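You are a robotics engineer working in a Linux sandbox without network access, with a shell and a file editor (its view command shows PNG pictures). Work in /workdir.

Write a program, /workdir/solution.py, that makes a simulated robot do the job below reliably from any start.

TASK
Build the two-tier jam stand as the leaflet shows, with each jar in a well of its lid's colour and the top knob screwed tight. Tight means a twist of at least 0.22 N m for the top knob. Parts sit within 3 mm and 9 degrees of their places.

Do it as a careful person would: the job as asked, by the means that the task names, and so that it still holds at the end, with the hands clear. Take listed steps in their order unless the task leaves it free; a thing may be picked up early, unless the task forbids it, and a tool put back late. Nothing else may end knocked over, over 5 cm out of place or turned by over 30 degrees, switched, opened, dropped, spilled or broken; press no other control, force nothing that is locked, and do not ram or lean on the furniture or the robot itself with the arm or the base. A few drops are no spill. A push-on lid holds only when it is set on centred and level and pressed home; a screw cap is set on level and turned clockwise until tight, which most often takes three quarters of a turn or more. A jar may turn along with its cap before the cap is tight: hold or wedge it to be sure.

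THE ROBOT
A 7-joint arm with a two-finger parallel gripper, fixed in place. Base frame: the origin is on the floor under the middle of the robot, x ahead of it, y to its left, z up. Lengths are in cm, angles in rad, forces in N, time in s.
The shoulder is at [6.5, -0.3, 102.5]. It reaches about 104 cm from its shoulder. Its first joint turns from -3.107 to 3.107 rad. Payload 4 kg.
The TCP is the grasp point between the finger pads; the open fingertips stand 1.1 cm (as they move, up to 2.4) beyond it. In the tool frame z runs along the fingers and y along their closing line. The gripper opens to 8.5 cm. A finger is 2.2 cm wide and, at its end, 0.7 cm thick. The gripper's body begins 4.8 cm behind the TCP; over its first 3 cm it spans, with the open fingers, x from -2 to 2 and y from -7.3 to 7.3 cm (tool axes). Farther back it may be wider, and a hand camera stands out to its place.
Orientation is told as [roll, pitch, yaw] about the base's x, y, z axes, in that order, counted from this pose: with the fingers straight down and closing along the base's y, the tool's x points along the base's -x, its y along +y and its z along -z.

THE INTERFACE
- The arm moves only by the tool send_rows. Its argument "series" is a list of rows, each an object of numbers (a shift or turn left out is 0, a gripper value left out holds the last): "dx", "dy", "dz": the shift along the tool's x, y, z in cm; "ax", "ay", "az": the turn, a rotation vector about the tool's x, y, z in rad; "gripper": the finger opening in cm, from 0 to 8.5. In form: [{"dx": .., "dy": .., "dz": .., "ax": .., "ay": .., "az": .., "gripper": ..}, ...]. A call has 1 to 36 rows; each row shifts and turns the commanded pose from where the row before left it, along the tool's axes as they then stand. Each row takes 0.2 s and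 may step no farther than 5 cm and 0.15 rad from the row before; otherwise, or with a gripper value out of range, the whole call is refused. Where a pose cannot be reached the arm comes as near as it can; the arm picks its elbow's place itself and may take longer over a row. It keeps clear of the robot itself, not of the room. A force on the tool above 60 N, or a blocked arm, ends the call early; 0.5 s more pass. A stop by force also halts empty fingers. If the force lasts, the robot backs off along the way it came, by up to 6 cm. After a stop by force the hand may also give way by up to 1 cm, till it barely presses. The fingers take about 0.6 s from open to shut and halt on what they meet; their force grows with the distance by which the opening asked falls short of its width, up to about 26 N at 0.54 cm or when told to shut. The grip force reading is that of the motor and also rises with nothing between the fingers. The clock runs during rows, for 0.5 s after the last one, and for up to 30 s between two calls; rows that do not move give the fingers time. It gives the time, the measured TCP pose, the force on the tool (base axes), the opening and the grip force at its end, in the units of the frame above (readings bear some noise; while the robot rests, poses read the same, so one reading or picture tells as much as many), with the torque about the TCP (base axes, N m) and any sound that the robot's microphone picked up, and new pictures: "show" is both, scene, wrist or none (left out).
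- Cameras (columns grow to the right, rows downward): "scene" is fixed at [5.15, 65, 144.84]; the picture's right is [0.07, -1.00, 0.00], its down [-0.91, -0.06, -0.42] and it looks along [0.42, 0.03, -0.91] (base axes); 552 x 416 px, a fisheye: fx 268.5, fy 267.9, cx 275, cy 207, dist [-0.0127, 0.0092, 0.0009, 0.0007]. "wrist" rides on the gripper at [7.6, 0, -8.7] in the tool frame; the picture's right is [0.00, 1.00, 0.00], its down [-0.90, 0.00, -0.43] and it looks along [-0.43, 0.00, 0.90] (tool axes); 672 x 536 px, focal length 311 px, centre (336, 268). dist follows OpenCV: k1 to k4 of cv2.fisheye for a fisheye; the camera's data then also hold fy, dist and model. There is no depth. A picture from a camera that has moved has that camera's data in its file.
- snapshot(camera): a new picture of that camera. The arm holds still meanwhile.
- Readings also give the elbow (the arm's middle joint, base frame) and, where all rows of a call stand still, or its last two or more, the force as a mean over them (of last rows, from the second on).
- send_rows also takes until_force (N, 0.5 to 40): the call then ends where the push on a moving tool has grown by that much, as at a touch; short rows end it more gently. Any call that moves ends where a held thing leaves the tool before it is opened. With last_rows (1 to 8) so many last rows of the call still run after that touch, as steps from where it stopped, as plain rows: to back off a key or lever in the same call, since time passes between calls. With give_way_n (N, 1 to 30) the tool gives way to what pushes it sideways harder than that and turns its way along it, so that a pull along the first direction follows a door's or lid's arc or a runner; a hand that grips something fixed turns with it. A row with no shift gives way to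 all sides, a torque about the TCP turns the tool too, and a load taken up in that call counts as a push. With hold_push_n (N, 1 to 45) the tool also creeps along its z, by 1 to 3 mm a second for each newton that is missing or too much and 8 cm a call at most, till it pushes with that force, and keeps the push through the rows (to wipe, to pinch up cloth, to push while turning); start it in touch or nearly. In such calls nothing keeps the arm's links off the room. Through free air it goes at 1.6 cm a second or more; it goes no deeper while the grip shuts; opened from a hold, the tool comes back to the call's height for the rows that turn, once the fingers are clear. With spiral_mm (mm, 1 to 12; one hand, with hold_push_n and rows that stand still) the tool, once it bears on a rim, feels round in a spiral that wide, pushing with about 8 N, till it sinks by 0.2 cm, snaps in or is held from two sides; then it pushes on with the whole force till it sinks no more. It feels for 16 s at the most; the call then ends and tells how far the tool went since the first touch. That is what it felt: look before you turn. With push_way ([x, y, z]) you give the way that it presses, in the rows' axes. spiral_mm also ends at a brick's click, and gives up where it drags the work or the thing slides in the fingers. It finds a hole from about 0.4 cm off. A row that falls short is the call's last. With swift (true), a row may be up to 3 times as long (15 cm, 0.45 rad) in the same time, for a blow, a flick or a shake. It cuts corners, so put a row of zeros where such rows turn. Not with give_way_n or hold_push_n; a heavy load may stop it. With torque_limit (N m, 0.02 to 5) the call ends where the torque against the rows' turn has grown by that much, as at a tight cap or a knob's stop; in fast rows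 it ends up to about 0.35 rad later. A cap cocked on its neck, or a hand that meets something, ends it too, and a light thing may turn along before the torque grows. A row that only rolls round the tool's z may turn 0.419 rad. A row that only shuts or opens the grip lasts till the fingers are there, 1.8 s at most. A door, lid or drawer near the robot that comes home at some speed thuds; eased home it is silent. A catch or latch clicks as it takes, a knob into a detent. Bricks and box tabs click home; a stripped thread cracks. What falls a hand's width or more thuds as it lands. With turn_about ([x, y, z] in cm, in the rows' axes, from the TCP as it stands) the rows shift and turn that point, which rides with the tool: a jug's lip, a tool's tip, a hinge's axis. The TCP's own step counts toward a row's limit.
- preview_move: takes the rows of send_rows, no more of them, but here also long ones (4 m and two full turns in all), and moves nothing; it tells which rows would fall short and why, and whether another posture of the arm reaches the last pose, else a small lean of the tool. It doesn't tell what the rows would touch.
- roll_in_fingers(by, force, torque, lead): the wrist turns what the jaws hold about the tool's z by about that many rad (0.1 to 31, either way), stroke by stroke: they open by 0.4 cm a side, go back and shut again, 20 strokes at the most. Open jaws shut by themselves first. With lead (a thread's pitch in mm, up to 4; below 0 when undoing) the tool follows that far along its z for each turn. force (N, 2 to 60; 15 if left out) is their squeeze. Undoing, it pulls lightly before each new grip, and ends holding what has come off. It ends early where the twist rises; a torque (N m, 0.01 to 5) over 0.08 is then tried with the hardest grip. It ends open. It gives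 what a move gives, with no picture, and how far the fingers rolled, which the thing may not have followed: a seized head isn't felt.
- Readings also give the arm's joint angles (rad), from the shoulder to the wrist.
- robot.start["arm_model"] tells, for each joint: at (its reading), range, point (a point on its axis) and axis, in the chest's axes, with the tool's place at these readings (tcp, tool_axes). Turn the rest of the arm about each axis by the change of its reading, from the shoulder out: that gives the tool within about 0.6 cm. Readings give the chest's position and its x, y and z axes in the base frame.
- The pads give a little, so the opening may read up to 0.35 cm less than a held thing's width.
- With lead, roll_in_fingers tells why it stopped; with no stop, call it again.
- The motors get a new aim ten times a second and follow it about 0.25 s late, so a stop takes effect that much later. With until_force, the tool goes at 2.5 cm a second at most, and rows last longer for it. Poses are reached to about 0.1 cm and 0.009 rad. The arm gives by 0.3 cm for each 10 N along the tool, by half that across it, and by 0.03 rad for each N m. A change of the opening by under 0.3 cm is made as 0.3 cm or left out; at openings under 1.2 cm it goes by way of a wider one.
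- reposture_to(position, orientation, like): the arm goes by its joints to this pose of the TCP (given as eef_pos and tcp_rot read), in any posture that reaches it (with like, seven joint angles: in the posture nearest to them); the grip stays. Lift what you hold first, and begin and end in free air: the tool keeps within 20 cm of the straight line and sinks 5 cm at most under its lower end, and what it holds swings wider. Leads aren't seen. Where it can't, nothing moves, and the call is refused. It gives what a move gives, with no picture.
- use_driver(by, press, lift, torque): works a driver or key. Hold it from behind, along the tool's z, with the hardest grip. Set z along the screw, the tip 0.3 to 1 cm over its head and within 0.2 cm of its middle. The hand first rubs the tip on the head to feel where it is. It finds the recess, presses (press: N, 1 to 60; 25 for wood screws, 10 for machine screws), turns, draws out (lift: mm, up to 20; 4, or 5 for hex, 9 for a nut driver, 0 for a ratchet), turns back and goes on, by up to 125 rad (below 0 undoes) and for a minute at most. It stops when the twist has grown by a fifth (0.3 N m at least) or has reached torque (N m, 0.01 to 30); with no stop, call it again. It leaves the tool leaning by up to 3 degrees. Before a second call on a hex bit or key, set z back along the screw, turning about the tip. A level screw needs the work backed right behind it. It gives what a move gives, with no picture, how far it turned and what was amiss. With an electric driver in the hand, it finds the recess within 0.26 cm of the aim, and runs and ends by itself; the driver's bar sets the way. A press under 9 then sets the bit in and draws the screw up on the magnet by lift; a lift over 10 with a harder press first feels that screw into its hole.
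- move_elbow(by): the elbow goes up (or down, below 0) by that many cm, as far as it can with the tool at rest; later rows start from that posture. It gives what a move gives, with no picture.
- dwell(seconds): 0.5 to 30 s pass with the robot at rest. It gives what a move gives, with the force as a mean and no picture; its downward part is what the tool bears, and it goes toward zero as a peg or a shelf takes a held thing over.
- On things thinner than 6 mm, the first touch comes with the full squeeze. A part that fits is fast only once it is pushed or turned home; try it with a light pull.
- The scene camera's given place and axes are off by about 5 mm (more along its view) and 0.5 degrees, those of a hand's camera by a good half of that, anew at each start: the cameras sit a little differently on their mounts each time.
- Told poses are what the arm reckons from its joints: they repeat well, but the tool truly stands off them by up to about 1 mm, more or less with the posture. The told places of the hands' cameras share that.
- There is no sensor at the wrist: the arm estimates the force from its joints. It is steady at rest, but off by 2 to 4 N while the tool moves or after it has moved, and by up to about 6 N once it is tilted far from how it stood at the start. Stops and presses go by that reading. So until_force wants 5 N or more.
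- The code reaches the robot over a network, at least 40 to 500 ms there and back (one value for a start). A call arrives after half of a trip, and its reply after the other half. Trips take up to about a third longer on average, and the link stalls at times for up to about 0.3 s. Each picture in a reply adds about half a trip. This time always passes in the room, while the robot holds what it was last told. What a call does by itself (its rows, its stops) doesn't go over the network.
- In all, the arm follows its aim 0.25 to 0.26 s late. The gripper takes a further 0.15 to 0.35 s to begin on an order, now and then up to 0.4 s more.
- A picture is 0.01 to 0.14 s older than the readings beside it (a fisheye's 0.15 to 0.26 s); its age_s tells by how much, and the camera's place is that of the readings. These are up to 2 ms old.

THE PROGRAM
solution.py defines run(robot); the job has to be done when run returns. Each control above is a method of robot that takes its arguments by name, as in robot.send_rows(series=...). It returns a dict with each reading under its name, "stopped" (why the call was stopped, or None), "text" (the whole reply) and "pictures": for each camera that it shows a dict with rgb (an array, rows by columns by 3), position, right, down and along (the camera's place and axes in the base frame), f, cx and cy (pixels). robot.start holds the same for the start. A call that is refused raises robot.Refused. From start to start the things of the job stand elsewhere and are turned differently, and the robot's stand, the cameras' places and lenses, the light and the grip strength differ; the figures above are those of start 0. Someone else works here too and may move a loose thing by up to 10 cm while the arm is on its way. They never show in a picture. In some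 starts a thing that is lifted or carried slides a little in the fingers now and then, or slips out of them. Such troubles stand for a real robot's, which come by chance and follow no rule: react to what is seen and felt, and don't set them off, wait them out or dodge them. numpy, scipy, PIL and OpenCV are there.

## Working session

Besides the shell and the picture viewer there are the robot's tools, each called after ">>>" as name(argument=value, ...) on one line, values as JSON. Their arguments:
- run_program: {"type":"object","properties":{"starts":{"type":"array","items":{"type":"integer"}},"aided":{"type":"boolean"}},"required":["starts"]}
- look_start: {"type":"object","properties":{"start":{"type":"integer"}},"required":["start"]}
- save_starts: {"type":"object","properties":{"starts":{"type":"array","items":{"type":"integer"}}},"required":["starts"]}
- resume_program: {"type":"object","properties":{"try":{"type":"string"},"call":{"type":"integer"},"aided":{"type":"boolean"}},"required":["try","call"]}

Start 0 reads:
time_s: 0.0
eef_pos: [25.21, 33.55, 103.76]
tcp_rot: [0.0, 0.0, 0.002]
contact_force: [0.0, 0.0, 0.0]
moment: [0.0, 0.0, 0.0]
grip_width: 8.53
grip_force: 0.0
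joint angles: [1.031, 0.204, -0.017, 1.656, 0.003, 1.281, 2.091]
elbow: [10.81, 7.1, 143.7]
chest position: [0.01, 0.01, 102.47]
chest axes: [[1.0, 0.0004, 0.0], [-0.0004, 1.0, 0.0], [0.0, 0.0, 1.0]]
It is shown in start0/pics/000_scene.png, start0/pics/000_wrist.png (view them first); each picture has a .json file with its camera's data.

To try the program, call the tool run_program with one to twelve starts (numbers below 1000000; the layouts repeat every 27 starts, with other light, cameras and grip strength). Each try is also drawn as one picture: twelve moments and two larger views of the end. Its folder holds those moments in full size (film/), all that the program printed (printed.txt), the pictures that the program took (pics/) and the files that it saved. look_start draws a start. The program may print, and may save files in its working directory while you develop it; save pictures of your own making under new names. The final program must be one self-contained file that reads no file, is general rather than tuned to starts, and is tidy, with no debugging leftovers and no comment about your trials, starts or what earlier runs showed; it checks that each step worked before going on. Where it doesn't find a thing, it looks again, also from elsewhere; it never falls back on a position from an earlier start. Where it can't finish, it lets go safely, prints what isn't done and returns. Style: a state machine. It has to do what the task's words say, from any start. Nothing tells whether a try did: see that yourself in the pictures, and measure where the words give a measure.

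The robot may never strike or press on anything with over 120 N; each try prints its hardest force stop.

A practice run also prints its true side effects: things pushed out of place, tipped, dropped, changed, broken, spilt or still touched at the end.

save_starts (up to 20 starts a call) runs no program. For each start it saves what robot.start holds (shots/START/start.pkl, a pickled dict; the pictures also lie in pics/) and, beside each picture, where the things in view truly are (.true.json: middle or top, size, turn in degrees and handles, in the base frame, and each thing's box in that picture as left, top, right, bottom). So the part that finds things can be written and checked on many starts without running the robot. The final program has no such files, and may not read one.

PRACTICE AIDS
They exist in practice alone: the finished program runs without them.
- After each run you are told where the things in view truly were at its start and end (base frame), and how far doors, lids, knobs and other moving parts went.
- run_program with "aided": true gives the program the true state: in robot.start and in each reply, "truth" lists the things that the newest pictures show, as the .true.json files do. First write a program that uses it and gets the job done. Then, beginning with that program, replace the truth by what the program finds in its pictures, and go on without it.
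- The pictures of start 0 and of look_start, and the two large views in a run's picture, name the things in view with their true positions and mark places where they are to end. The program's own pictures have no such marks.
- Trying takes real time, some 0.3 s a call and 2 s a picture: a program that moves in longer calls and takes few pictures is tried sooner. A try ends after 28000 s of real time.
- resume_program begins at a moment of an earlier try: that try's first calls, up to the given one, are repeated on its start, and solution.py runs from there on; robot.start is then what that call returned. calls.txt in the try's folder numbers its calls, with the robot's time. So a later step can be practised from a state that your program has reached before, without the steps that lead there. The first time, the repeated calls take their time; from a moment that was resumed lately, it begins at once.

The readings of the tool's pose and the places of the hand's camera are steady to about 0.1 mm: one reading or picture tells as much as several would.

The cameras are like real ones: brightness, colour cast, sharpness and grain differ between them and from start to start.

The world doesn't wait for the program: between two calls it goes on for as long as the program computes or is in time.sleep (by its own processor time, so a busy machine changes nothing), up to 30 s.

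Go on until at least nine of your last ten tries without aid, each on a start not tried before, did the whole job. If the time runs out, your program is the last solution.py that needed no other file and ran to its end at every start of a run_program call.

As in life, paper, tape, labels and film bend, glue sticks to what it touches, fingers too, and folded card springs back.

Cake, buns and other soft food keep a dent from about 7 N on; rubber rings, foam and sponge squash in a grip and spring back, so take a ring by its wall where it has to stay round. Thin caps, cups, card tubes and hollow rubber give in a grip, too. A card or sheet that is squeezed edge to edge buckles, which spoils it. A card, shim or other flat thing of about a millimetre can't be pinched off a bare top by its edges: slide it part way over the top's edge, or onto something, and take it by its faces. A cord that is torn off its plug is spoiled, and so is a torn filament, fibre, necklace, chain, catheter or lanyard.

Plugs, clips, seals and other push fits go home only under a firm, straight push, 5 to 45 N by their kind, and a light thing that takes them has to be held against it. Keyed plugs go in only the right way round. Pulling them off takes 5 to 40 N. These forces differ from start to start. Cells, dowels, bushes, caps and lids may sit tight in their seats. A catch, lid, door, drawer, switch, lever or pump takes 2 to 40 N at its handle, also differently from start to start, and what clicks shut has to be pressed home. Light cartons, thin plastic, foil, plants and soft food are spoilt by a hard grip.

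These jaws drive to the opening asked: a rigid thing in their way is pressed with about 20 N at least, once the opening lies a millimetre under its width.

```bash
cd /workdir; ls -laR . | head -50; cat start0/pics/*.json; nproc; free -g; python3 -c "import numpy, scipy, cv2; print(numpy.__version__, scipy.__version__, cv2.__version__)"
```

```text
.:
total 16
drwxr-xr-x  4 agent agent 4096 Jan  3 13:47 .
drwxr-xr-x 22 root  root  4096 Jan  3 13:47 ..
drwxr-xr-x  2 agent agent 4096 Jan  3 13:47 pics
drwxr-xr-x  3 agent agent 4096 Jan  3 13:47 start0

./pics:
total 8
drwxr-xr-x 2 agent agent 4096 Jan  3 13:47 .
drwxr-xr-x 4 agent agent 4096 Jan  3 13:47 ..

./start0:
total 12
drwxr-xr-x 3 agent agent 4096 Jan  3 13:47 .
drwxr-xr-x 4 agent agent 4096 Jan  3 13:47 ..
drwxr-xr-x 2 agent agent 4096 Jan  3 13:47 pics

./start0/pics:
total 784
drwxr-xr-x 2 agent agent   4096 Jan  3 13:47 .
drwxr-xr-x 3 agent agent   4096 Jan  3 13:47 ..
-rw-r--r-- 1 agent agent    268 Jan  1  1970 000_scene.json
-rw-r--r-- 1 agent agent 346326 Jan  1  1970 000_scene.png
-rw-r--r-- 1 agent agent    194 Jan  1  1970 000_wrist.json
-rw-r--r-- 1 agent agent 438095 Jan  1  1970 000_wrist.png
{"position": [5.15, 65.0, 144.84], "right": [0.0662, -0.9978, 0.0], "down": [-0.907, -0.0601, -0.4168], "along": [0.4159, 0.0276, -0.909], "f": 268.5, "cx": 275.0, "cy": 207.0, "fy": 267.9, "dist": [-0.0127, 0.0092, 0.0009, 0.0007], "model": "fisheye", "age_s": 0.204}{"position": [17.62, 33.49, 112.41], "right": [-0.001, 1.0, -0.0013], "down": [0.9032, 0.0015, 0.4294], "along": [0.4294, -0.0007, -0.9032], "f": 310.9, "cx": 336.0, "cy": 268.0, "age_s": 0.043}2
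               total        used        free      shared  buff/cache   available
Mem:               3           0           3           0           0           3
Swap:              0           0           0
2.3.5 1.16.1 4.12.0
```

View /workdir/start0/pics/000_scene.png

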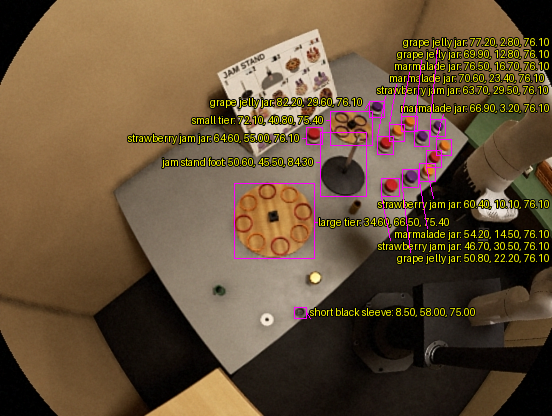

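View /workdir/start0/pics/000_wrist.png

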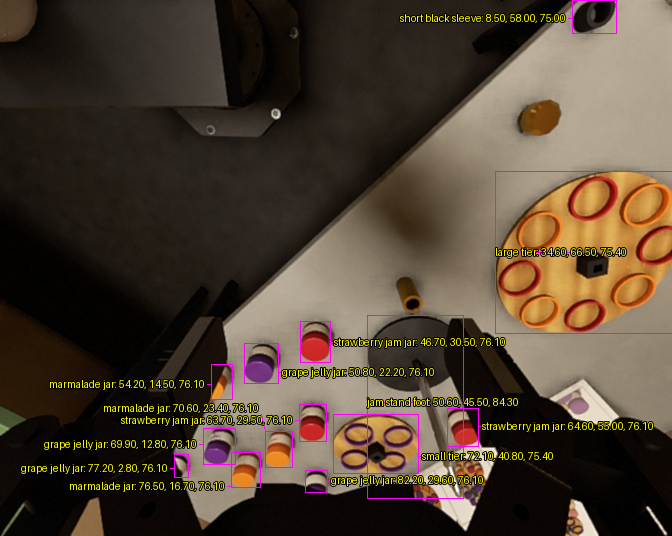

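>>> save_starts(starts=[0,1,2,3,4,5,6,7,8,9,10,11,12,13,14,15,16,17,18,19])

```text
shots/0: start.pkl, pics/000_scene.true.json, pics/000_wrist.true.json
shots/1: start.pkl, pics/000_scene.true.json, pics/000_wrist.true.json
shots/2: start.pkl, pics/000_scene.true.json, pics/000_wrist.true.json
shots/3: start.pkl, pics/000_scene.true.json, pics/000_wrist.true.json
shots/4: start.pkl, pics/000_scene.true.json, pics/000_wrist.true.json
shots/5: start.pkl, pics/000_scene.true.json, pics/000_wrist.true.json
shots/6: start.pkl, pics/000_scene.true.json, pics/000_wrist.true.json
shots/7: start.pkl, pics/000_scene.true.json, pics/000_wrist.true.json
shots/8: start.pkl, pics/000_scene.true.json, pics/000_wrist.true.json
shots/9: start.pkl, pics/000_scene.true.json, pics/000_wrist.true.json
shots/10: start.pkl, pics/000_scene.true.json, pics/000_wrist.true.json
shots/11: start.pkl, pics/000_scene.true.json, pics/000_wrist.true.json
shots/12: start.pkl, pics/000_scene.true.json, pics/000_wrist.true.json
shots/13: start.pkl, pics/000_scene.true.json, pics/000_wrist.true.json
shots/14: start.pkl, pics/000_scene.true.json, pics/000_wrist.true.json
shots/15: start.pkl, pics/000_scene.true.json, pics/000_wrist.true.json
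shots/16: start.pkl, pics/000_scene.true.json, pics/000_wrist.true.json
shots/17: start.pkl, pics/000_scene.true.json, pics/000_wrist.true.json
shots/18: start.pkl, pics/000_scene.true.json, pics/000_wrist.true.json
shots/19: start.pkl, pics/000_scene.true.json, pics/000_wrist.true.json
```

```bash
cd /workdir; ls -R shots/0; cat shots/0/pics/*.true.json; python3 -c "
import pickle
d=pickle.load(open('shots/0/start.pkl','rb'))
for k,v in d.items():
    if k=='pictures':
        for c,p in v.items(): print(c,{a:(b if a!='rgb' else b.shape) for a,b in p.items()})
    else: print(k,v)
"
```

```text
shots/0:
pics
start.pkl

shots/0/pics:
000_scene.json
000_scene.png
000_scene.true.json
000_wrist.json
000_wrist.png
000_wrist.true.json
{"time_s": 0.0, "things": [{"name": "jam stand foot", "centre": [50.6, 45.5, 84.3], "size": [14.4, 14.4, 20.6], "yaw": -46.0, "tilt": 0, "foot_top_z": [74.0, 94.6], "box": [320, 132, 366, 196]}, {"name": "large tier", "centre": [34.6, 66.5, 75.4], "size": [23.0, 23.0, 2.8], "yaw": -164.0, "tilt": 0, "foot_top_z": [74.0, 76.8], "box": [234, 183, 314, 258]}, {"name": "small tier", "centre": [72.1, 40.8, 75.4], "size": [15.6, 15.6, 2.8], "yaw": 41.0, "tilt": 0, "foot_top_z": [74.0, 76.8], "box": [330, 111, 372, 145]}, {"name": "strawberry jam jar", "centre": [60.4, 10.1, 76.1], "size": [4.2, 4.2, 4.2], "yaw": 100.0, "tilt": 0, "foot_top_z": [74.0, 78.2], "box": [426, 150, 441, 167]}, {"name": "marmalade jar", "centre": [66.9, 3.2, 76.1], "size": [4.2, 4.2, 4.2], "yaw": 111.0, "tilt": 0, "foot_top_z": [74.0, 78.2], "box": [436, 139, 451, 155]}, {"name": "strawberry jam jar", "centre": [63.7, 29.5, 76.1], "size": [4.2, 4.2, 4.2], "yaw": -18.0, "tilt": 0, "foot_top_z": [74.0, 78.2], "box": [377, 136, 393, 154]}, {"name": "marmalade jar", "centre": [54.2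, 14.5, 76.1], "size": [4.2, 4.2, 4.2], "yaw": -13.0, "tilt": 0, "foot_top_z": [74.0, 78.2], "box": [419, 163, 435, 181]}, {"name": "strawberry jam jar", "centre": [64.6, 55.0, 76.1], "size": [4.2, 4.2, 4.2], "yaw": 44.0, "tilt": 0, "foot_top_z": [74.0, 78.2], "box": [306, 127, 322, 144]}, {"name": "marmalade jar", "centre": [70.6, 23.4, 76.1], "size": [4.2, 4.2, 4.2], "yaw": -33.0, "tilt": 0, "foot_top_z": [74.0, 78.2], "box": [389, 124, 404, 141]}, {"name": "strawberry jam jar", "centre": [46.7, 30.5, 76.1], "size": [4.2, 4.2, 4.2], "yaw": -21.0, "tilt": 0, "foot_top_z": [74.0, 78.2], "box": [381, 178, 399, 196]}, {"name": "marmalade jar", "centre": [76.5, 16.7, 76.1], "size": [4.2, 4.2, 4.2], "yaw": 21.0, "tilt": 0, "foot_top_z": [74.0, 78.2], "box": [401, 116, 417, 131]}, {"name": "grape jelly jar", "centre": [50.8, 22.2, 76.1], "size": [4.2, 4.2, 4.2], "yaw": -25.0, "tilt": 0, "foot_top_z": [74.0, 78.2], "box": [402, 169, 418, 187]}, {"name": "grape jelly jar", "centre": [69.9, 12.8, 76.1], "size": [4.2, 4.2, 4.2], "yaw": -69.0, "tilt": 0, "foot_top_z": [74.0, 78.2], "box": [414, 130, 429, 146]}, {"name": "grape jelly jar", "centre": [77.2, 2.8, 76.1], "size": [4.2, 4.2, 4.2], "yaw": -3.0, "tilt": 0, "foot_top_z": [74.0, 78.2], "box": [430, 119, 445, 136]}, {"name": "grape jelly jar", "centre": [82.2, 29.6, 76.1], "size": [4.2, 4.2, 4.2], "yaw": 81.0, "tilt": 0, "foot_top_z": [74.0, 78.2], "box": [369, 101, 384, 117]}, {"name": "short black sleeve", "centre": [8.5, 58.0, 75.0], "size": [2.5, 2.4, 2.0], "yaw": -19.0, "tilt": 0, "foot_top_z": [74.0, 76.0], "box": [294, 307, 306, 318]}]}{"time_s": 0.0, "things": [{"name": "jam stand foot", "centre": [50.6, 45.5, 84.3], "size": [14.4, 14.4, 20.6], "yaw": -46.0, "tilt": 0, "foot_top_z": [74.0, 94.6], "box": [367, 315, 463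, 498]}, {"name": "large tier", "centre": [34.6, 66.5, 75.4], "size": [23.0, 23.0, 2.8], "yaw": -164.0, "tilt": 0, "foot_top_z": [74.0, 76.8], "box": [495, 171, 672, 333]}, {"name": "small tier", "centre": [72.1, 40.8, 75.4], "size": [15.6, 15.6, 2.8], "yaw": 41.0, "tilt": 0, "foot_top_z": [74.0, 76.8], "box": [333, 414, 418, 473]}, {"name": "strawberry jam jar", "centre": [60.4, 10.1, 76.1], "size": [4.2, 4.2, 4.2], "yaw": 100.0, "tilt": 0, "foot_top_z": [74.0, 78.2]}, {"name": "marmalade jar", "centre": [66.9, 3.2, 76.1], "size": [4.2, 4.2, 4.2], "yaw": 111.0, "tilt": 0, "foot_top_z": [74.0, 78.2]}, {"name": "strawberry jam jar", "centre": [63.7, 29.5, 76.1], "size": [4.2, 4.2, 4.2], "yaw": -18.0, "tilt": 0, "foot_top_z": [74.0, 78.2], "box": [299, 404, 326, 441]}, {"name": "marmalade jar", "centre": [54.2, 14.5, 76.1], "size": [4.2, 4.2, 4.2], "yaw": -13.0, "tilt": 0, "foot_top_z": [74.0, 78.2], "box": [211, 364, 232, 399]}, {"name": "strawberry jam jar", "centre": [64.6, 55.0, 76.1], "size": [4.2, 4.2, 4.2], "yaw": 44.0, "tilt": 0, "foot_top_z": [74.0, 78.2], "box": [447, 408, 478, 446]}, {"name": "marmalade jar", "centre": [70.6, 23.4, 76.1], "size": [4.2, 4.2, 4.2], "yaw": -33.0, "tilt": 0, "foot_top_z": [74.0, 78.2], "box": [265, 431, 292, 467]}, {"name": "strawberry jam jar", "centre": [46.7, 30.5, 76.1], "size": [4.2, 4.2, 4.2], "yaw": -21.0, "tilt": 0, "foot_top_z": [74.0, 78.2], "box": [300, 321, 330, 362]}, {"name": "marmalade jar", "centre": [76.5, 16.7, 76.1], "size": [4.2, 4.2, 4.2], "yaw": 21.0, "tilt": 0, "foot_top_z": [74.0, 78.2], "box": [231, 452, 260, 487]}, {"name": "grape jelly jar", "centre": [50.8, 22.2, 76.1], "size": [4.2, 4.2, 4.2], "yaw": -25.0, "tilt": 0, "foot_top_z": [74.0, 78.2], "box": [244, 343, 278, 383]}, {"name": "grape jelly jar", "centre":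 [69.9, 12.8, 76.1], "size": [4.2, 4.2, 4.2], "yaw": -69.0, "tilt": 0, "foot_top_z": [74.0, 78.2], "box": [203, 428, 235, 464]}, {"name": "grape jelly jar", "centre": [77.2, 2.8, 76.1], "size": [4.2, 4.2, 4.2], "yaw": -3.0, "tilt": 0, "foot_top_z": [74.0, 78.2], "box": [174, 454, 188, 477]}, {"name": "grape jelly jar", "centre": [82.2, 29.6, 76.1], "size": [4.2, 4.2, 4.2], "yaw": 81.0, "tilt": 0, "foot_top_z": [74.0, 78.2], "box": [305, 470, 327, 492]}, {"name": "short black sleeve", "centre": [8.5, 58.0, 75.0], "size": [2.5, 2.4, 2.0], "yaw": -19.0, "tilt": 0, "foot_top_z": [74.0, 76.0], "box": [572, 0, 616, 33]}]}stopped None
text time_s: 0.0
eef_pos: [25.21, 33.55, 103.76]
tcp_rot: [0.0, 0.0, 0.002]
contact_force: [0.0, 0.0, 0.0]
moment: [0.0, 0.0, 0.0]
grip_width: 8.53
grip_force: 0.0
joint angles: [1.031, 0.204, -0.017, 1.656, 0.003, 1.281, 2.091]
elbow: [10.81, 7.1, 143.7]
chest position: [0.01, 0.01, 102.47]
chest axes: [[1.0, 0.0004, 0.0], [-0.0004, 1.0, 0.0], [0.0, 0.0, 1.0]]
time_s 0.0
eef_pos [25.21, 33.55, 103.76]
tcp_rot [0.0, 0.0, 0.002]
contact_force [0.0, 0.0, 0.0]
moment [0.0, 0.0, 0.0]
grip_width 8.53
grip_force 0.0
joint angles [1.031, 0.204, -0.017, 1.656, 0.003, 1.281, 2.091]
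elbow [10.81, 7.1, 143.7]
chest position [0.01, 0.01, 102.47]
chest axes [[1.0, 0.0004, 0.0], [-0.0004, 1.0, 0.0], [0.0, 0.0, 1.0]]
scene {'position': array([  5.15,  65.  , 144.84]), 'right': array([ 0.0662, -0.9978,  0.    ]), 'down': array([-0.907 , -0.0601, -0.4168]), 'along': array([ 0.4159,  0.0276, -0.909 ]), 'f': 268.5, 'cx': 275.0, 'cy': 207.0, 'fy': 267.9, 'dist': array([-0.0127,  0.0092,  0.0009,  0.0007]), 'model': 'fisheye', 'age_s': 0.204, 'rgb': (416, 552, 3)}
wrist {'position': array([ 17.62,  33.49, 112.41]), 'right': array([-0.001 ,  1.    , -0.0013]), 'down': array([0.9032, 0.0015, 0.4294]), 'along': array([ 4.294e-01, -7.000e-04, -9.032e-01]), 'f': 310.9, 'cx': 336.0, 'cy': 268.0, 'age_s': 0.043, 'rgb': (536, 672, 3)}
arm_model {'at': [1.03219, 0.20438, -0.01833, 1.65579, 0.00384, 1.2809, 2.09108], 'range': [[-3.05433, 3.05433], [-2.19911, 2.19911], [-3.05433, 3.05433], [0.03491, 2.53073], [-3.05433, 3.05433], [-2.04204, 2.04204], [-3.05433, 3.05433]], 'point': [[6.0, 0.0, -12.84], [6.46, -0.28, 0.0], [9.2, 3.06, 20.6], [10.84, 7.05, 41.2], [20.2, 24.7, 35.26], [25.23, 33.52, 32.23], [25.22, 33.54, 15.49]], 'axis': [[0.0, 0.0, 1.0], [-0.8584, 0.513, 0.0], [-0.1041, -0.1743, -0.9792], [-0.8674, 0.4975, 0.0037], [-0.4759, -0.8319, 0.2853], [-0.868, 0.4965, 0.0], [-0.0003, -0.0004, 1.0]], 'slides': [False, False, False, False, False, False, False], 'tcp': [25.22, 33.55, 1.28], 'tool_axes': [[-1.0, -0.0007, -0.0003], [-0.0007, 1.0, 0.0004], [0.0003, 0.0004, -1.0]]}
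```

```bash
cd /workdir; python3 -c "
import pickle,cv2,numpy as np
ims=[]
for s in range(20):
    d=pickle.load(open(f'shots/{s}/start.pkl','rb'))
    im=d['pictures']['scene']['rgb'][:,:,::-1].copy()
    print(s,im.shape,d['eef_pos'],d['tcp_rot'],d['pictures']['scene']['position'],d['pictures']['scene']['along'],d['pictures']['scene']['f'],d['pictures']['wrist']['f'],d['pictures']['wrist']['rgb'].shape, d['chest position'])
    im=cv2.resize(im,(552,416))
    cv2.putText(im,str(s),(10,30),0,1,(255,255,255),2)
    ims.append(im)
for k in range(0,20,9):
    x=ims[k:k+9]
    while len(x)<9: x.append(np.zeros_like(ims[0]))
    cv2.imwrite(f'pics/m{k}.png',np.vstack([np.hstack(x[i:i+3]) for i in (0,3,6)]))
d=pickle.load(open(f'shots/0/start.pkl','rb'))
im=d['pictures']['scene']['rgb'][:,:,::-1]
cv2.imwrite('pics/z.png',cv2.resize(im[20:340,190:470],None,fx=4,fy=4,interpolation=cv2.INTER_CUBIC))
"
```

```text
0 (416, 552, 3) [25.21, 33.55, 103.76] [0.0, 0.0, 0.002] [  5.15  65.   144.84] [ 0.4159  0.0276 -0.909 ] 268.5 310.9 (536, 672, 3) [0.01, 0.01, 102.47]
1 (416, 552, 3) [48.63, -9.86, 106.42] [0.0, 0.0, -0.002] [  5.19  50.   128.91] [ 0.5594  0.0122 -0.8288] 268.5 310.9 (536, 672, 3) [0.0, -0.01, 102.5]
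2 (416, 552, 3) [37.41, 26.73, 109.44] [0.002, 0.0, 0.0] [ 39.85 -64.82 144.94] [-0.4249  0.5024 -0.753 ] 268.5 310.9 (536, 672, 3) [0.0, 0.01, 102.48]
3 (416, 552, 3) [11.35, 44.54, 99.7] [0.0, 0.0, -0.002] [ 40.14 -49.84 144.93] [ 0.4044  0.4592 -0.7909] 268.5 310.9 (536, 672, 3) [-0.0, -0.0, 102.47]
4 (416, 552, 3) [44.2, 12.67, 104.68] [0.0, 0.0, 0.0] [  5.15  49.97 128.89] [ 0.4068 -0.0643 -0.9113] 268.5 310.9 (536, 672, 3) [-0.01, 0.0, 102.48]
5 (416, 552, 3) [50.09, 6.57, 106.35] [0.0, 0.0, 0.0] [ 22.18  64.72 129.09] [ 0.516  -0.7967 -0.3148] 268.5 310.9 (536, 672, 3) [0.01, 0.01, 102.47]
6 (416, 552, 3) [29.64, 35.14, 107.14] [-0.002, 0.0, -0.002] [ 40.16  64.88 128.91] [ 0.4422 -0.333  -0.8328] 268.5 310.9 (536, 672, 3) [-0.01, -0.01, 102.49]
7 (416, 552, 3) [54.21, 3.57, 99.57] [0.0, 0.0, -0.002] [ 39.85  64.79 128.97] [-0.4149 -0.607  -0.6778] 268.5 310.9 (536, 672, 3) [-0.01, -0.02, 102.49]
8 (416, 552, 3) [45.89, 3.17, 104.85] [0.0, 0.0, -0.002] [ 21.94  49.88 144.88] [-0.1742 -0.324  -0.9299] 268.5 310.9 (536, 672, 3) [0.01, -0.01, 102.49]
9 (416, 552, 3) [44.54, 11.38, 105.88] [0.0, 0.0, 0.0] [ 22.17  65.05 128.9 ] [ 0.4821  0.1504 -0.8631] 268.5 310.9 (536, 672, 3) [0.02, 0.0, 102.47]
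10 (416, 552, 3) [44.08, 15.91, 104.49] [0.0, -0.002, -0.002] [ 40.    64.72 144.99] [ 0.0027 -0.7819 -0.6235] 268.5 310.9 (536, 672, 3) [-0.0, -0.02, 102.48]
11 (416, 552, 3) [47.76, 4.62, 100.33] [0.0, -0.002, -0.002] [  4.94  64.83 144.9 ] [-0.1661 -0.4914 -0.8549] 268.5 310.9 (536, 672, 3) [0.01, -0.01, 102.47]
12 (416, 552, 3) [48.77, -23.98, 101.17] [0.0, 0.0, 0.0] [ 39.91  49.87 128.9 ] [-0.2333 -0.3849 -0.893 ] 268.5 310.9 (536, 672, 3) [-0.01, -0.0, 102.49]
13 (416, 552, 3) [21.72, 40.54, 108.83] [0.0, 0.0, 0.0] [ 39.99  49.79 144.92] [-0.0264 -0.6104 -0.7917] 268.5 310.9 (536, 672, 3) [0.01, 0.01, 102.46]
14 (416, 552, 3) [45.16, 2.63, 108.3] [0.0, 0.0, 0.0] [  5.18  50.01 128.9 ] [ 0.4906  0.0284 -0.8709] 268.5 310.9 (536, 672, 3) [-0.01, -0.02, 102.48]
15 (416, 552, 3) [44.4, 31.17, 105.14] [0.002, -0.002, 0.002] [  5.1   65.02 128.87] [ 0.2595  0.0378 -0.965 ] 268.5 310.9 (536, 672, 3) [-0.01, 0.02, 102.49]
16 (416, 552, 3) [23.05, 39.75, 109.16] [0.0, 0.0, 0.0] [ 39.98  64.77 144.94] [-0.0458 -0.6692 -0.7416] 268.5 310.9 (536, 672, 3) [-0.0, 0.0, 102.49]
17 (416, 552, 3) [44.95, 9.81, 106.73] [0.0, 0.0, -0.002] [ 39.91  49.96 128.87] [-0.2413 -0.1182 -0.9632] 268.5 310.9 (536, 672, 3) [-0.0, 0.01, 102.47]
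18 (416, 552, 3) [52.3, 14.7, 107.99] [0.0, 0.0, 0.0] [  5.18  64.87 144.94] [ 0.5083 -0.3689 -0.7781] 268.5 310.9 (536, 672, 3) [0.01, 0.01, 102.48]
19 (416, 552, 3) [43.01, 16.2, 100.42] [0.0, 0.0, -0.002] [ 21.98 -64.69 145.03] [-0.029   0.8696 -0.493 ] 268.5 310.9 (536, 672, 3) [0.01, -0.01, 102.48]
```

View /workdir/pics/m0.png

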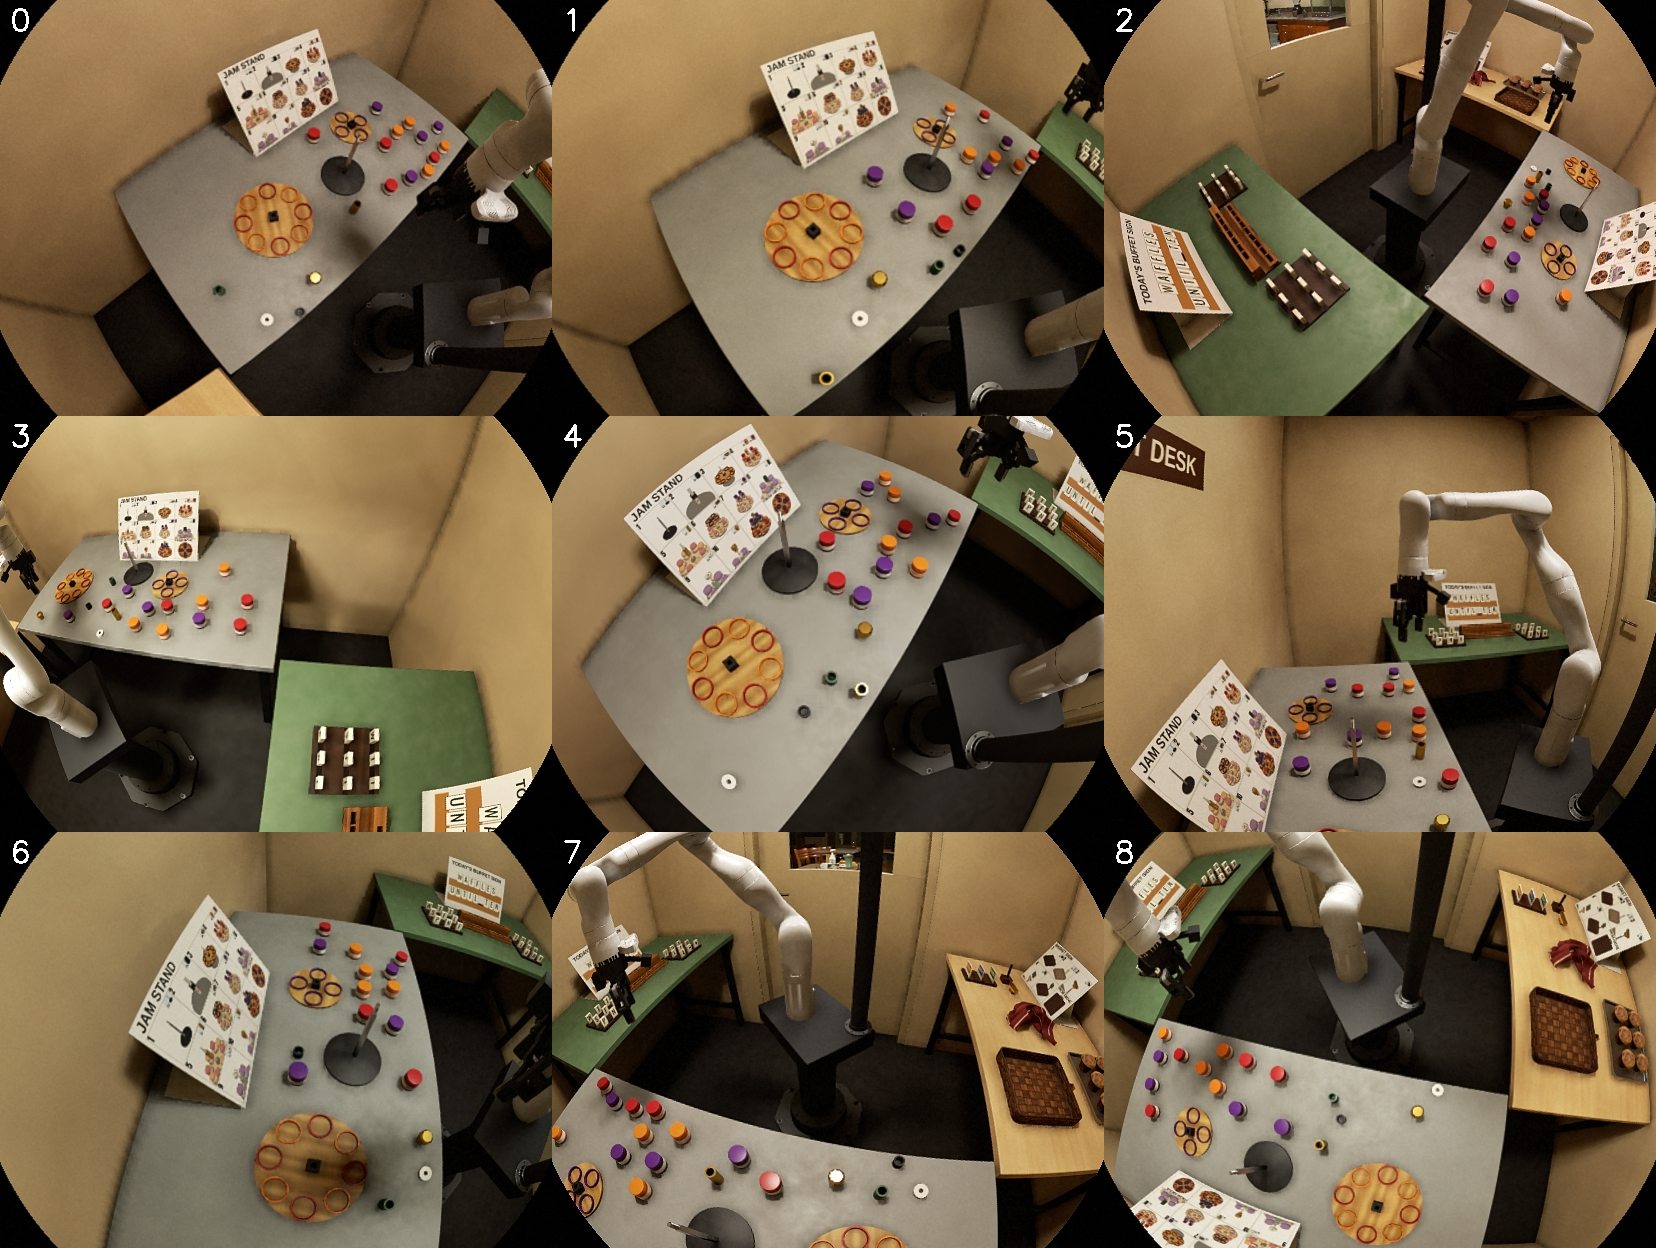

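View /workdir/pics/z.png

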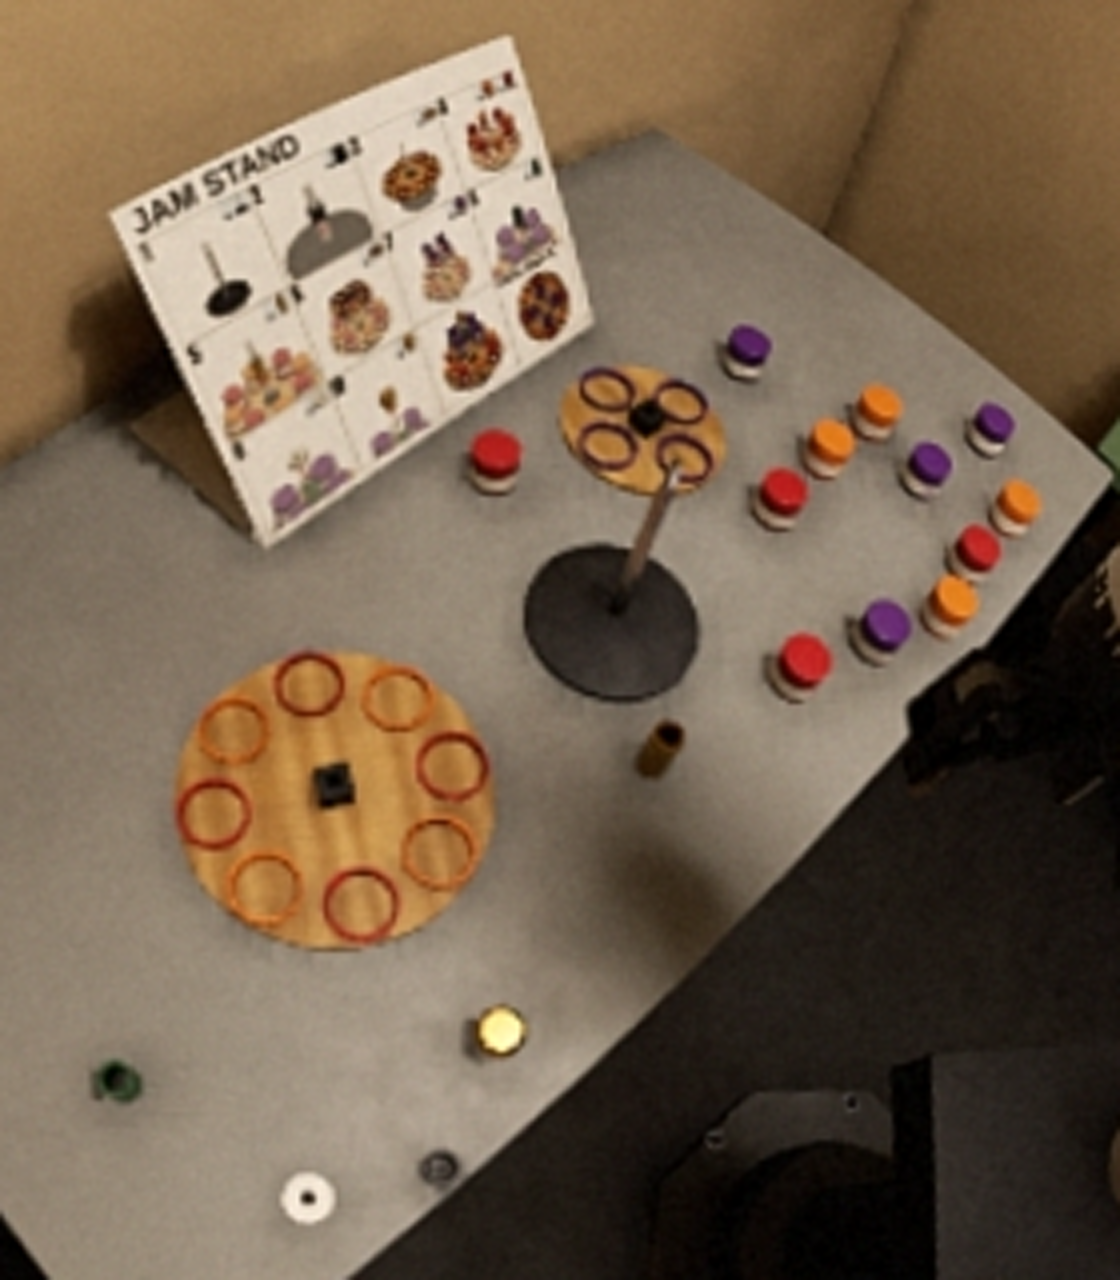

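>>> save_starts(starts=[20,21,22,23,24,25,26])

```text
shots/20: start.pkl, pics/000_scene.true.json, pics/000_wrist.true.json
shots/21: start.pkl, pics/000_scene.true.json, pics/000_wrist.true.json
shots/22: start.pkl, pics/000_scene.true.json, pics/000_wrist.true.json
shots/23: start.pkl, pics/000_scene.true.json, pics/000_wrist.true.json
shots/24: start.pkl, pics/000_scene.true.json, pics/000_wrist.true.json
shots/25: start.pkl, pics/000_scene.true.json, pics/000_wrist.true.json
shots/26: start.pkl, pics/000_scene.true.json, pics/000_wrist.true.json
```

```bash
cd /workdir; python3 -c "
import json,pickle
for s in range(27):
    t=json.load(open(f'shots/{s}/pics/000_scene.true.json'))['things']
    t2=json.load(open(f'shots/{s}/pics/000_wrist.true.json'))['things']
    print(s,[(x['name'],x['centre'],x['size'],x['yaw']) for x in t if 'jar' not in x['name']], len([x for x in t if 'jar' in x['name']]), set(tuple(x['size']) for x in t if 'jar' in x['name']))
"
```

```text
0 [('jam stand foot', [50.6, 45.5, 84.3], [14.4, 14.4, 20.6], -46.0), ('large tier', [34.6, 66.5, 75.4], [23.0, 23.0, 2.8], -164.0), ('small tier', [72.1, 40.8, 75.4], [15.6, 15.6, 2.8], 41.0), ('short black sleeve', [8.5, 58.0, 75.0], [2.5, 2.4, 2.0], -19.0)] 12 {(4.2, 4.2, 4.2)}
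1 [('jam stand foot', [54.9, 22.3, 84.3], [14.4, 14.4, 20.6], -54.0), ('large tier', [35.1, 53.7, 75.4], [23.0, 23.0, 2.8], 45.0), ('small tier', [73.7, 14.6, 75.4], [15.6, 15.6, 2.8], -44.0), ('short black sleeve', [30.0, 19.2, 75.0], [2.5, 2.4, 2.0], -62.0)] 12 {(4.2, 4.2, 4.2)}
2 [('jam stand foot', [64.9, 28.3, 84.3], [14.4, 14.4, 20.6], 14.0), ('large tier', [64.4, 65.9, 75.4], [23.0, 23.0, 2.8], 89.0), ('small tier', [63.9, 3.4, 75.4], [15.6, 15.6, 2.8], -106.0), ('short black sleeve', [46.7, 48.2, 75.0], [2.5, 2.4, 2.0], -150.0)] 12 {(4.2, 4.2, 4.2)}
3 [('jam stand foot', [49.3, 49.9, 84.3], [14.4, 14.4, 20.6], -48.0), ('large tier', [18.5, 71.4, 75.4], [23.0, 23.0, 2.8], -40.0), ('small tier', [57.6, 32.7, 75.4], [15.6, 15.6, 2.8], -38.0), ('short black sleeve', [23.2, 48.4, 75.0], [2.5, 2.4, 2.0], -23.0)] 12 {(4.2, 4.2, 4.2)}
4 [('jam stand foot', [46.1, 53.1, 84.3], [14.4, 14.4, 20.6], -130.0), ('large tier', [22.9, 68.2, 75.4], [23.0, 23.0, 2.8], -57.0), ('small tier', [64.0, 35.4, 75.4], [15.6, 15.6, 2.8], -39.0), ('short black sleeve', [11.1, 53.7, 75.0], [2.5, 2.4, 2.0], 3.0)] 12 {(4.2, 4.2, 4.2)}
5 [('jam stand foot', [51.0, 30.5, 84.3], [14.4, 14.4, 20.6], -54.0), ('large tier', [38.9, 54.7, 75.4], [23.0, 23.0, 2.8], -45.0), ('small tier', [81.8, 16.0, 75.4], [15.6, 15.6, 2.8], -46.0), ('short black sleeve', [20.8, 44.4, 75.0], [2.5, 2.4, 2.0], 120.0)] 12 {(4.2, 4.2, 4.2)}
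6 [('jam stand foot', [52.7, 31.6, 84.3], [14.4, 14.4, 20.6], -47.0), ('large tier', [39.9, 55.6, 75.4], [23.0, 23.0, 2.8], -141.0), ('small tier', [75.6, 22.9, 75.4], [15.6, 15.6, 2.8], -51.0), ('short black sleeve', [61.9, 41.2, 75.0], [2.5, 2.4, 2.0], -111.0)] 12 {(4.2, 4.2, 4.2)}
7 [('jam stand foot', [55.9, 52.1, 84.3], [14.4, 14.4, 20.6], -114.0), ('large tier', [37.9, 72.2, 75.4], [23.0, 23.0, 2.8], -124.0), ('small tier', [89.0, 27.6, 75.4], [15.6, 15.6, 2.8], 109.0), ('short black sleeve', [15.8, 57.4, 75.0], [2.5, 2.4, 2.0], 11.0)] 12 {(4.2, 4.2, 4.2)}
8 [('jam stand foot', [52.6, 43.7, 84.3], [14.4, 14.4, 20.6], -39.0), ('large tier', [30.7, 64.9, 75.4], [23.0, 23.0, 2.8], 44.0), ('small tier', [73.5, 25.4, 75.4], [15.6, 15.6, 2.8], -30.0), ('short black sleeve', [28.2, 40.4, 75.0], [2.5, 2.4, 2.0], -127.0)] 12 {(4.2, 4.2, 4.2)}
9 [('jam stand foot', [40.0, 43.2, 84.3], [14.4, 14.4, 20.6], 149.0), ('large tier', [23.1, 64.7, 75.4], [23.0, 23.0, 2.8], -81.0), ('small tier', [78.2, 36.3, 75.4], [15.6, 15.6, 2.8], 66.0), ('short black sleeve', [13.2, 42.3, 75.0], [2.5, 2.4, 2.0], -115.0)] 12 {(4.2, 4.2, 4.2)}
10 [('jam stand foot', [22.0, 42.9, 84.3], [14.4, 14.4, 20.6], 63.0), ('large tier', [17.6, 73.4, 75.4], [23.0, 23.0, 2.8], 45.0), ('small tier', [54.2, 45.4, 75.4], [15.6, 15.6, 2.8], -40.0), ('short black sleeve', [-1.6, 52.4, 75.0], [2.5, 2.4, 2.0], -31.0)] 12 {(4.2, 4.2, 4.2)}
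11 [('jam stand foot', [51.2, 56.3, 84.3], [14.4, 14.4, 20.6], 62.0), ('large tier', [25.8, 72.2, 75.4], [23.0, 23.0, 2.8], -50.0), ('small tier', [73.9, 48.7, 75.4], [15.6, 15.6, 2.8], -64.0), ('short black sleeve', [32.3, 51.4, 75.0], [2.5, 2.4, 2.0], 154.0)] 12 {(4.2, 4.2, 4.2)}
12 [('jam stand foot', [64.8, 27.6, 84.3], [14.4, 14.4, 20.6], -96.0), ('large tier', [62.2, 55.5, 75.4], [23.0, 23.0, 2.8], -94.0), ('small tier', [62.4, -1.2, 75.4], [15.6, 15.6, 2.8], -83.0), ('short black sleeve', [46.3, 66.3, 75.0], [2.5, 2.4, 2.0], -94.0)] 12 {(4.2, 4.2, 4.2)}
13 [('jam stand foot', [49.6, 47.9, 84.3], [14.4, 14.4, 20.6], -143.0), ('large tier', [24.9, 65.0, 75.4], [23.0, 23.0, 2.8], 33.0), ('small tier', [73.8, 32.3, 75.4], [15.6, 15.6, 2.8], -129.0), ('short black sleeve', [37.3, 53.0, 75.0], [2.5, 2.4, 2.0], 78.0)] 12 {(4.2, 4.2, 4.2)}
14 [('jam stand foot', [49.3, 53.4, 84.3], [14.4, 14.4, 20.6], -150.0), ('large tier', [28.1, 65.9, 75.4], [23.0, 23.0, 2.8], -47.0), ('small tier', [67.4, 41.6, 75.4], [15.6, 15.6, 2.8], -8.0), ('short black sleeve', [6.0, 66.9, 75.0], [2.5, 2.4, 2.0], -180.0)] 12 {(4.2, 4.2, 4.2)}
15 [('jam stand foot', [53.9, 41.9, 84.3], [14.4, 14.4, 20.6], -128.0), ('large tier', [28.9, 55.4, 75.4], [23.0, 23.0, 2.8], 170.0), ('small tier', [72.8, 17.7, 75.4], [15.6, 15.6, 2.8], -139.0), ('short black sleeve', [41.5, 32.3, 75.0], [2.5, 2.4, 2.0], 173.0)] 12 {(4.2, 4.2, 4.2)}
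16 [('jam stand foot', [35.1, 45.9, 84.3], [14.4, 14.4, 20.6], -39.0), ('large tier', [12.5, 68.3, 75.4], [23.0, 23.0, 2.8], 130.0), ('small tier', [52.7, 40.2, 75.4], [15.6, 15.6, 2.8], 50.0), ('short black sleeve', [4.4, 53.1, 75.0], [2.5, 2.4, 2.0], 95.0)] 12 {(4.2, 4.2, 4.2)}
17 [('jam stand foot', [50.6, 34.3, 84.3], [14.4, 14.4, 20.6], 131.0), ('large tier', [20.3, 62.4, 75.4], [23.0, 23.0, 2.8], 33.0), ('small tier', [65.4, 23.5, 75.4], [15.6, 15.6, 2.8], -44.0), ('short black sleeve', [37.8, 39.0, 75.0], [2.5, 2.4, 2.0], 90.0)] 12 {(4.2, 4.2, 4.2)}
18 [('jam stand foot', [49.3, 30.6, 84.3], [14.4, 14.4, 20.6], -55.0), ('large tier', [27.3, 52.5, 75.4], [23.0, 23.0, 2.8], -54.0), ('small tier', [67.3, 20.6, 75.4], [15.6, 15.6, 2.8], -63.0), ('short black sleeve', [20.6, 32.0, 75.0], [2.5, 2.4, 2.0], 80.0)] 12 {(4.2, 4.2, 4.2)}
19 [('jam stand foot', [59.2, 8.1, 84.3], [14.4, 14.4, 20.6], -84.0), ('large tier', [53.3, 36.6, 75.4], [23.0, 23.0, 2.8], -85.0), ('small tier', [73.0, -15.0, 75.4], [15.6, 15.6, 2.8], -76.0), ('short black sleeve', [38.6, 13.0, 75.0], [2.5, 2.4, 2.0], -66.0)] 12 {(4.2, 4.2, 4.2)}
20 [('jam stand foot', [43.7, 38.3, 84.3], [14.4, 14.4, 20.6], -46.0), ('large tier', [22.4, 57.0, 75.4], [23.0, 23.0, 2.8], -51.0), ('small tier', [63.9, 30.3, 75.4], [15.6, 15.6, 2.8], -47.0), ('long brass sleeve', [38.9, 49.2, 76.6], [2.5, 2.4, 5.2], 10.0)] 12 {(4.2, 4.2, 4.2)}
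21 [('jam stand foot', [46.9, 46.5, 84.3], [14.4, 14.4, 20.6], -6.0), ('large tier', [27.1, 63.0, 75.4], [23.0, 23.0, 2.8], 30.0), ('small tier', [75.0, 24.2, 75.4], [15.6, 15.6, 2.8], -144.0), ('short black sleeve', [9.9, 72.9, 75.0], [2.5, 2.4, 2.0], -91.0)] 12 {(4.2, 4.2, 4.2)}
22 [('jam stand foot', [45.0, 42.1, 84.3], [14.4, 14.4, 20.6], 41.0), ('large tier', [26.2, 68.3, 75.4], [23.0, 23.0, 2.8], -21.0), ('small tier', [68.8, 36.6, 75.4], [15.6, 15.6, 2.8], 43.0), ('short black sleeve', [38.5, 52.9, 75.0], [2.5, 2.4, 2.0], -138.0)] 12 {(4.2, 4.2, 4.2)}
23 [('jam stand foot', [46.5, 36.7, 84.3], [14.4, 14.4, 20.6], -45.0), ('large tier', [25.3, 63.3, 75.4], [23.0, 23.0, 2.8], 123.0), ('small tier', [81.9, 28.5, 75.4], [15.6, 15.6, 2.8], -52.0), ('short black sleeve', [31.8, 44.3, 75.0], [2.5, 2.4, 2.0], 29.0)] 12 {(4.2, 4.2, 4.2)}
24 [('jam stand foot', [48.3, 44.3, 84.3], [14.4, 14.4, 20.6], -42.0), ('large tier', [30.4, 71.7, 75.4], [23.0, 23.0, 2.8], 53.0), ('small tier', [84.4, 35.5, 75.4], [15.6, 15.6, 2.8], -140.0), ('short black sleeve', [16.9, 56.7, 75.0], [2.5, 2.4, 2.0], 35.0)] 12 {(4.2, 4.2, 4.2)}
25 [('jam stand foot', [29.9, 39.4, 84.3], [14.4, 14.4, 20.6], -153.0), ('large tier', [14.6, 65.9, 75.4], [23.0, 23.0, 2.8], 47.0), ('small tier', [58.1, 34.3, 75.4], [15.6, 15.6, 2.8], -43.0), ('short black sleeve', [11.0, 42.3, 75.0], [2.5, 2.4, 2.0], 34.0)] 12 {(4.2, 4.2, 4.2)}
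26 [('jam stand foot', [50.4, 48.3, 84.3], [14.4, 14.4, 20.6], -96.0), ('large tier', [23.3, 63.9, 75.4], [23.0, 23.0, 2.8], -40.0), ('small tier', [82.8, 31.5, 75.4], [15.6, 15.6, 2.8], 157.0), ('short black sleeve', [15.1, 42.2, 75.0], [2.5, 2.4, 2.0], -163.0)] 12 {(4.2, 4.2, 4.2)}
```

>>> look_start(start=4)

```text
time_s: 0.0
eef_pos: [44.2, 12.67, 104.68]
tcp_rot: [0.0, 0.0, 0.0]
contact_force: [0.0, 0.0, 0.0]
moment: [0.0, 0.0, 0.0]
grip_width: 8.51
grip_force: 0.0
joint angles: [-0.428, 0.424, -1.096, 1.562, 0.382, 1.389, 2.442]
elbow: [20.91, -7.8, 141.1]
chest position: [-0.01, 0.0, 102.48]
chest axes: [[1.0, 0.0003, 0.0], [-0.0003, 1.0, 0.0], [0.0, 0.0, 1.0]]
pictures: runs/003_start4/pics/000_scene.png, runs/003_start4/pics/000_wrist.png
```

```bash
cd /workdir; python3 -c "
import pickle,cv2,numpy as np
ims=[]
for s in range(27):
    d=pickle.load(open(f'shots/{s}/start.pkl','rb'))
    im=d['pictures']['scene']['rgb'][:,:,::-1].copy()
    cv2.putText(im,str(s),(10,30),0,1,(255,255,255),2)
    ims.append(im)
for k in range(0,27,9):
    x=ims[k:k+9]
    cv2.imwrite(f'pics/m{k}.png',np.vstack([np.hstack(x[i:i+3]) for i in (0,3,6)]))
"
```

```text
(no output)
```

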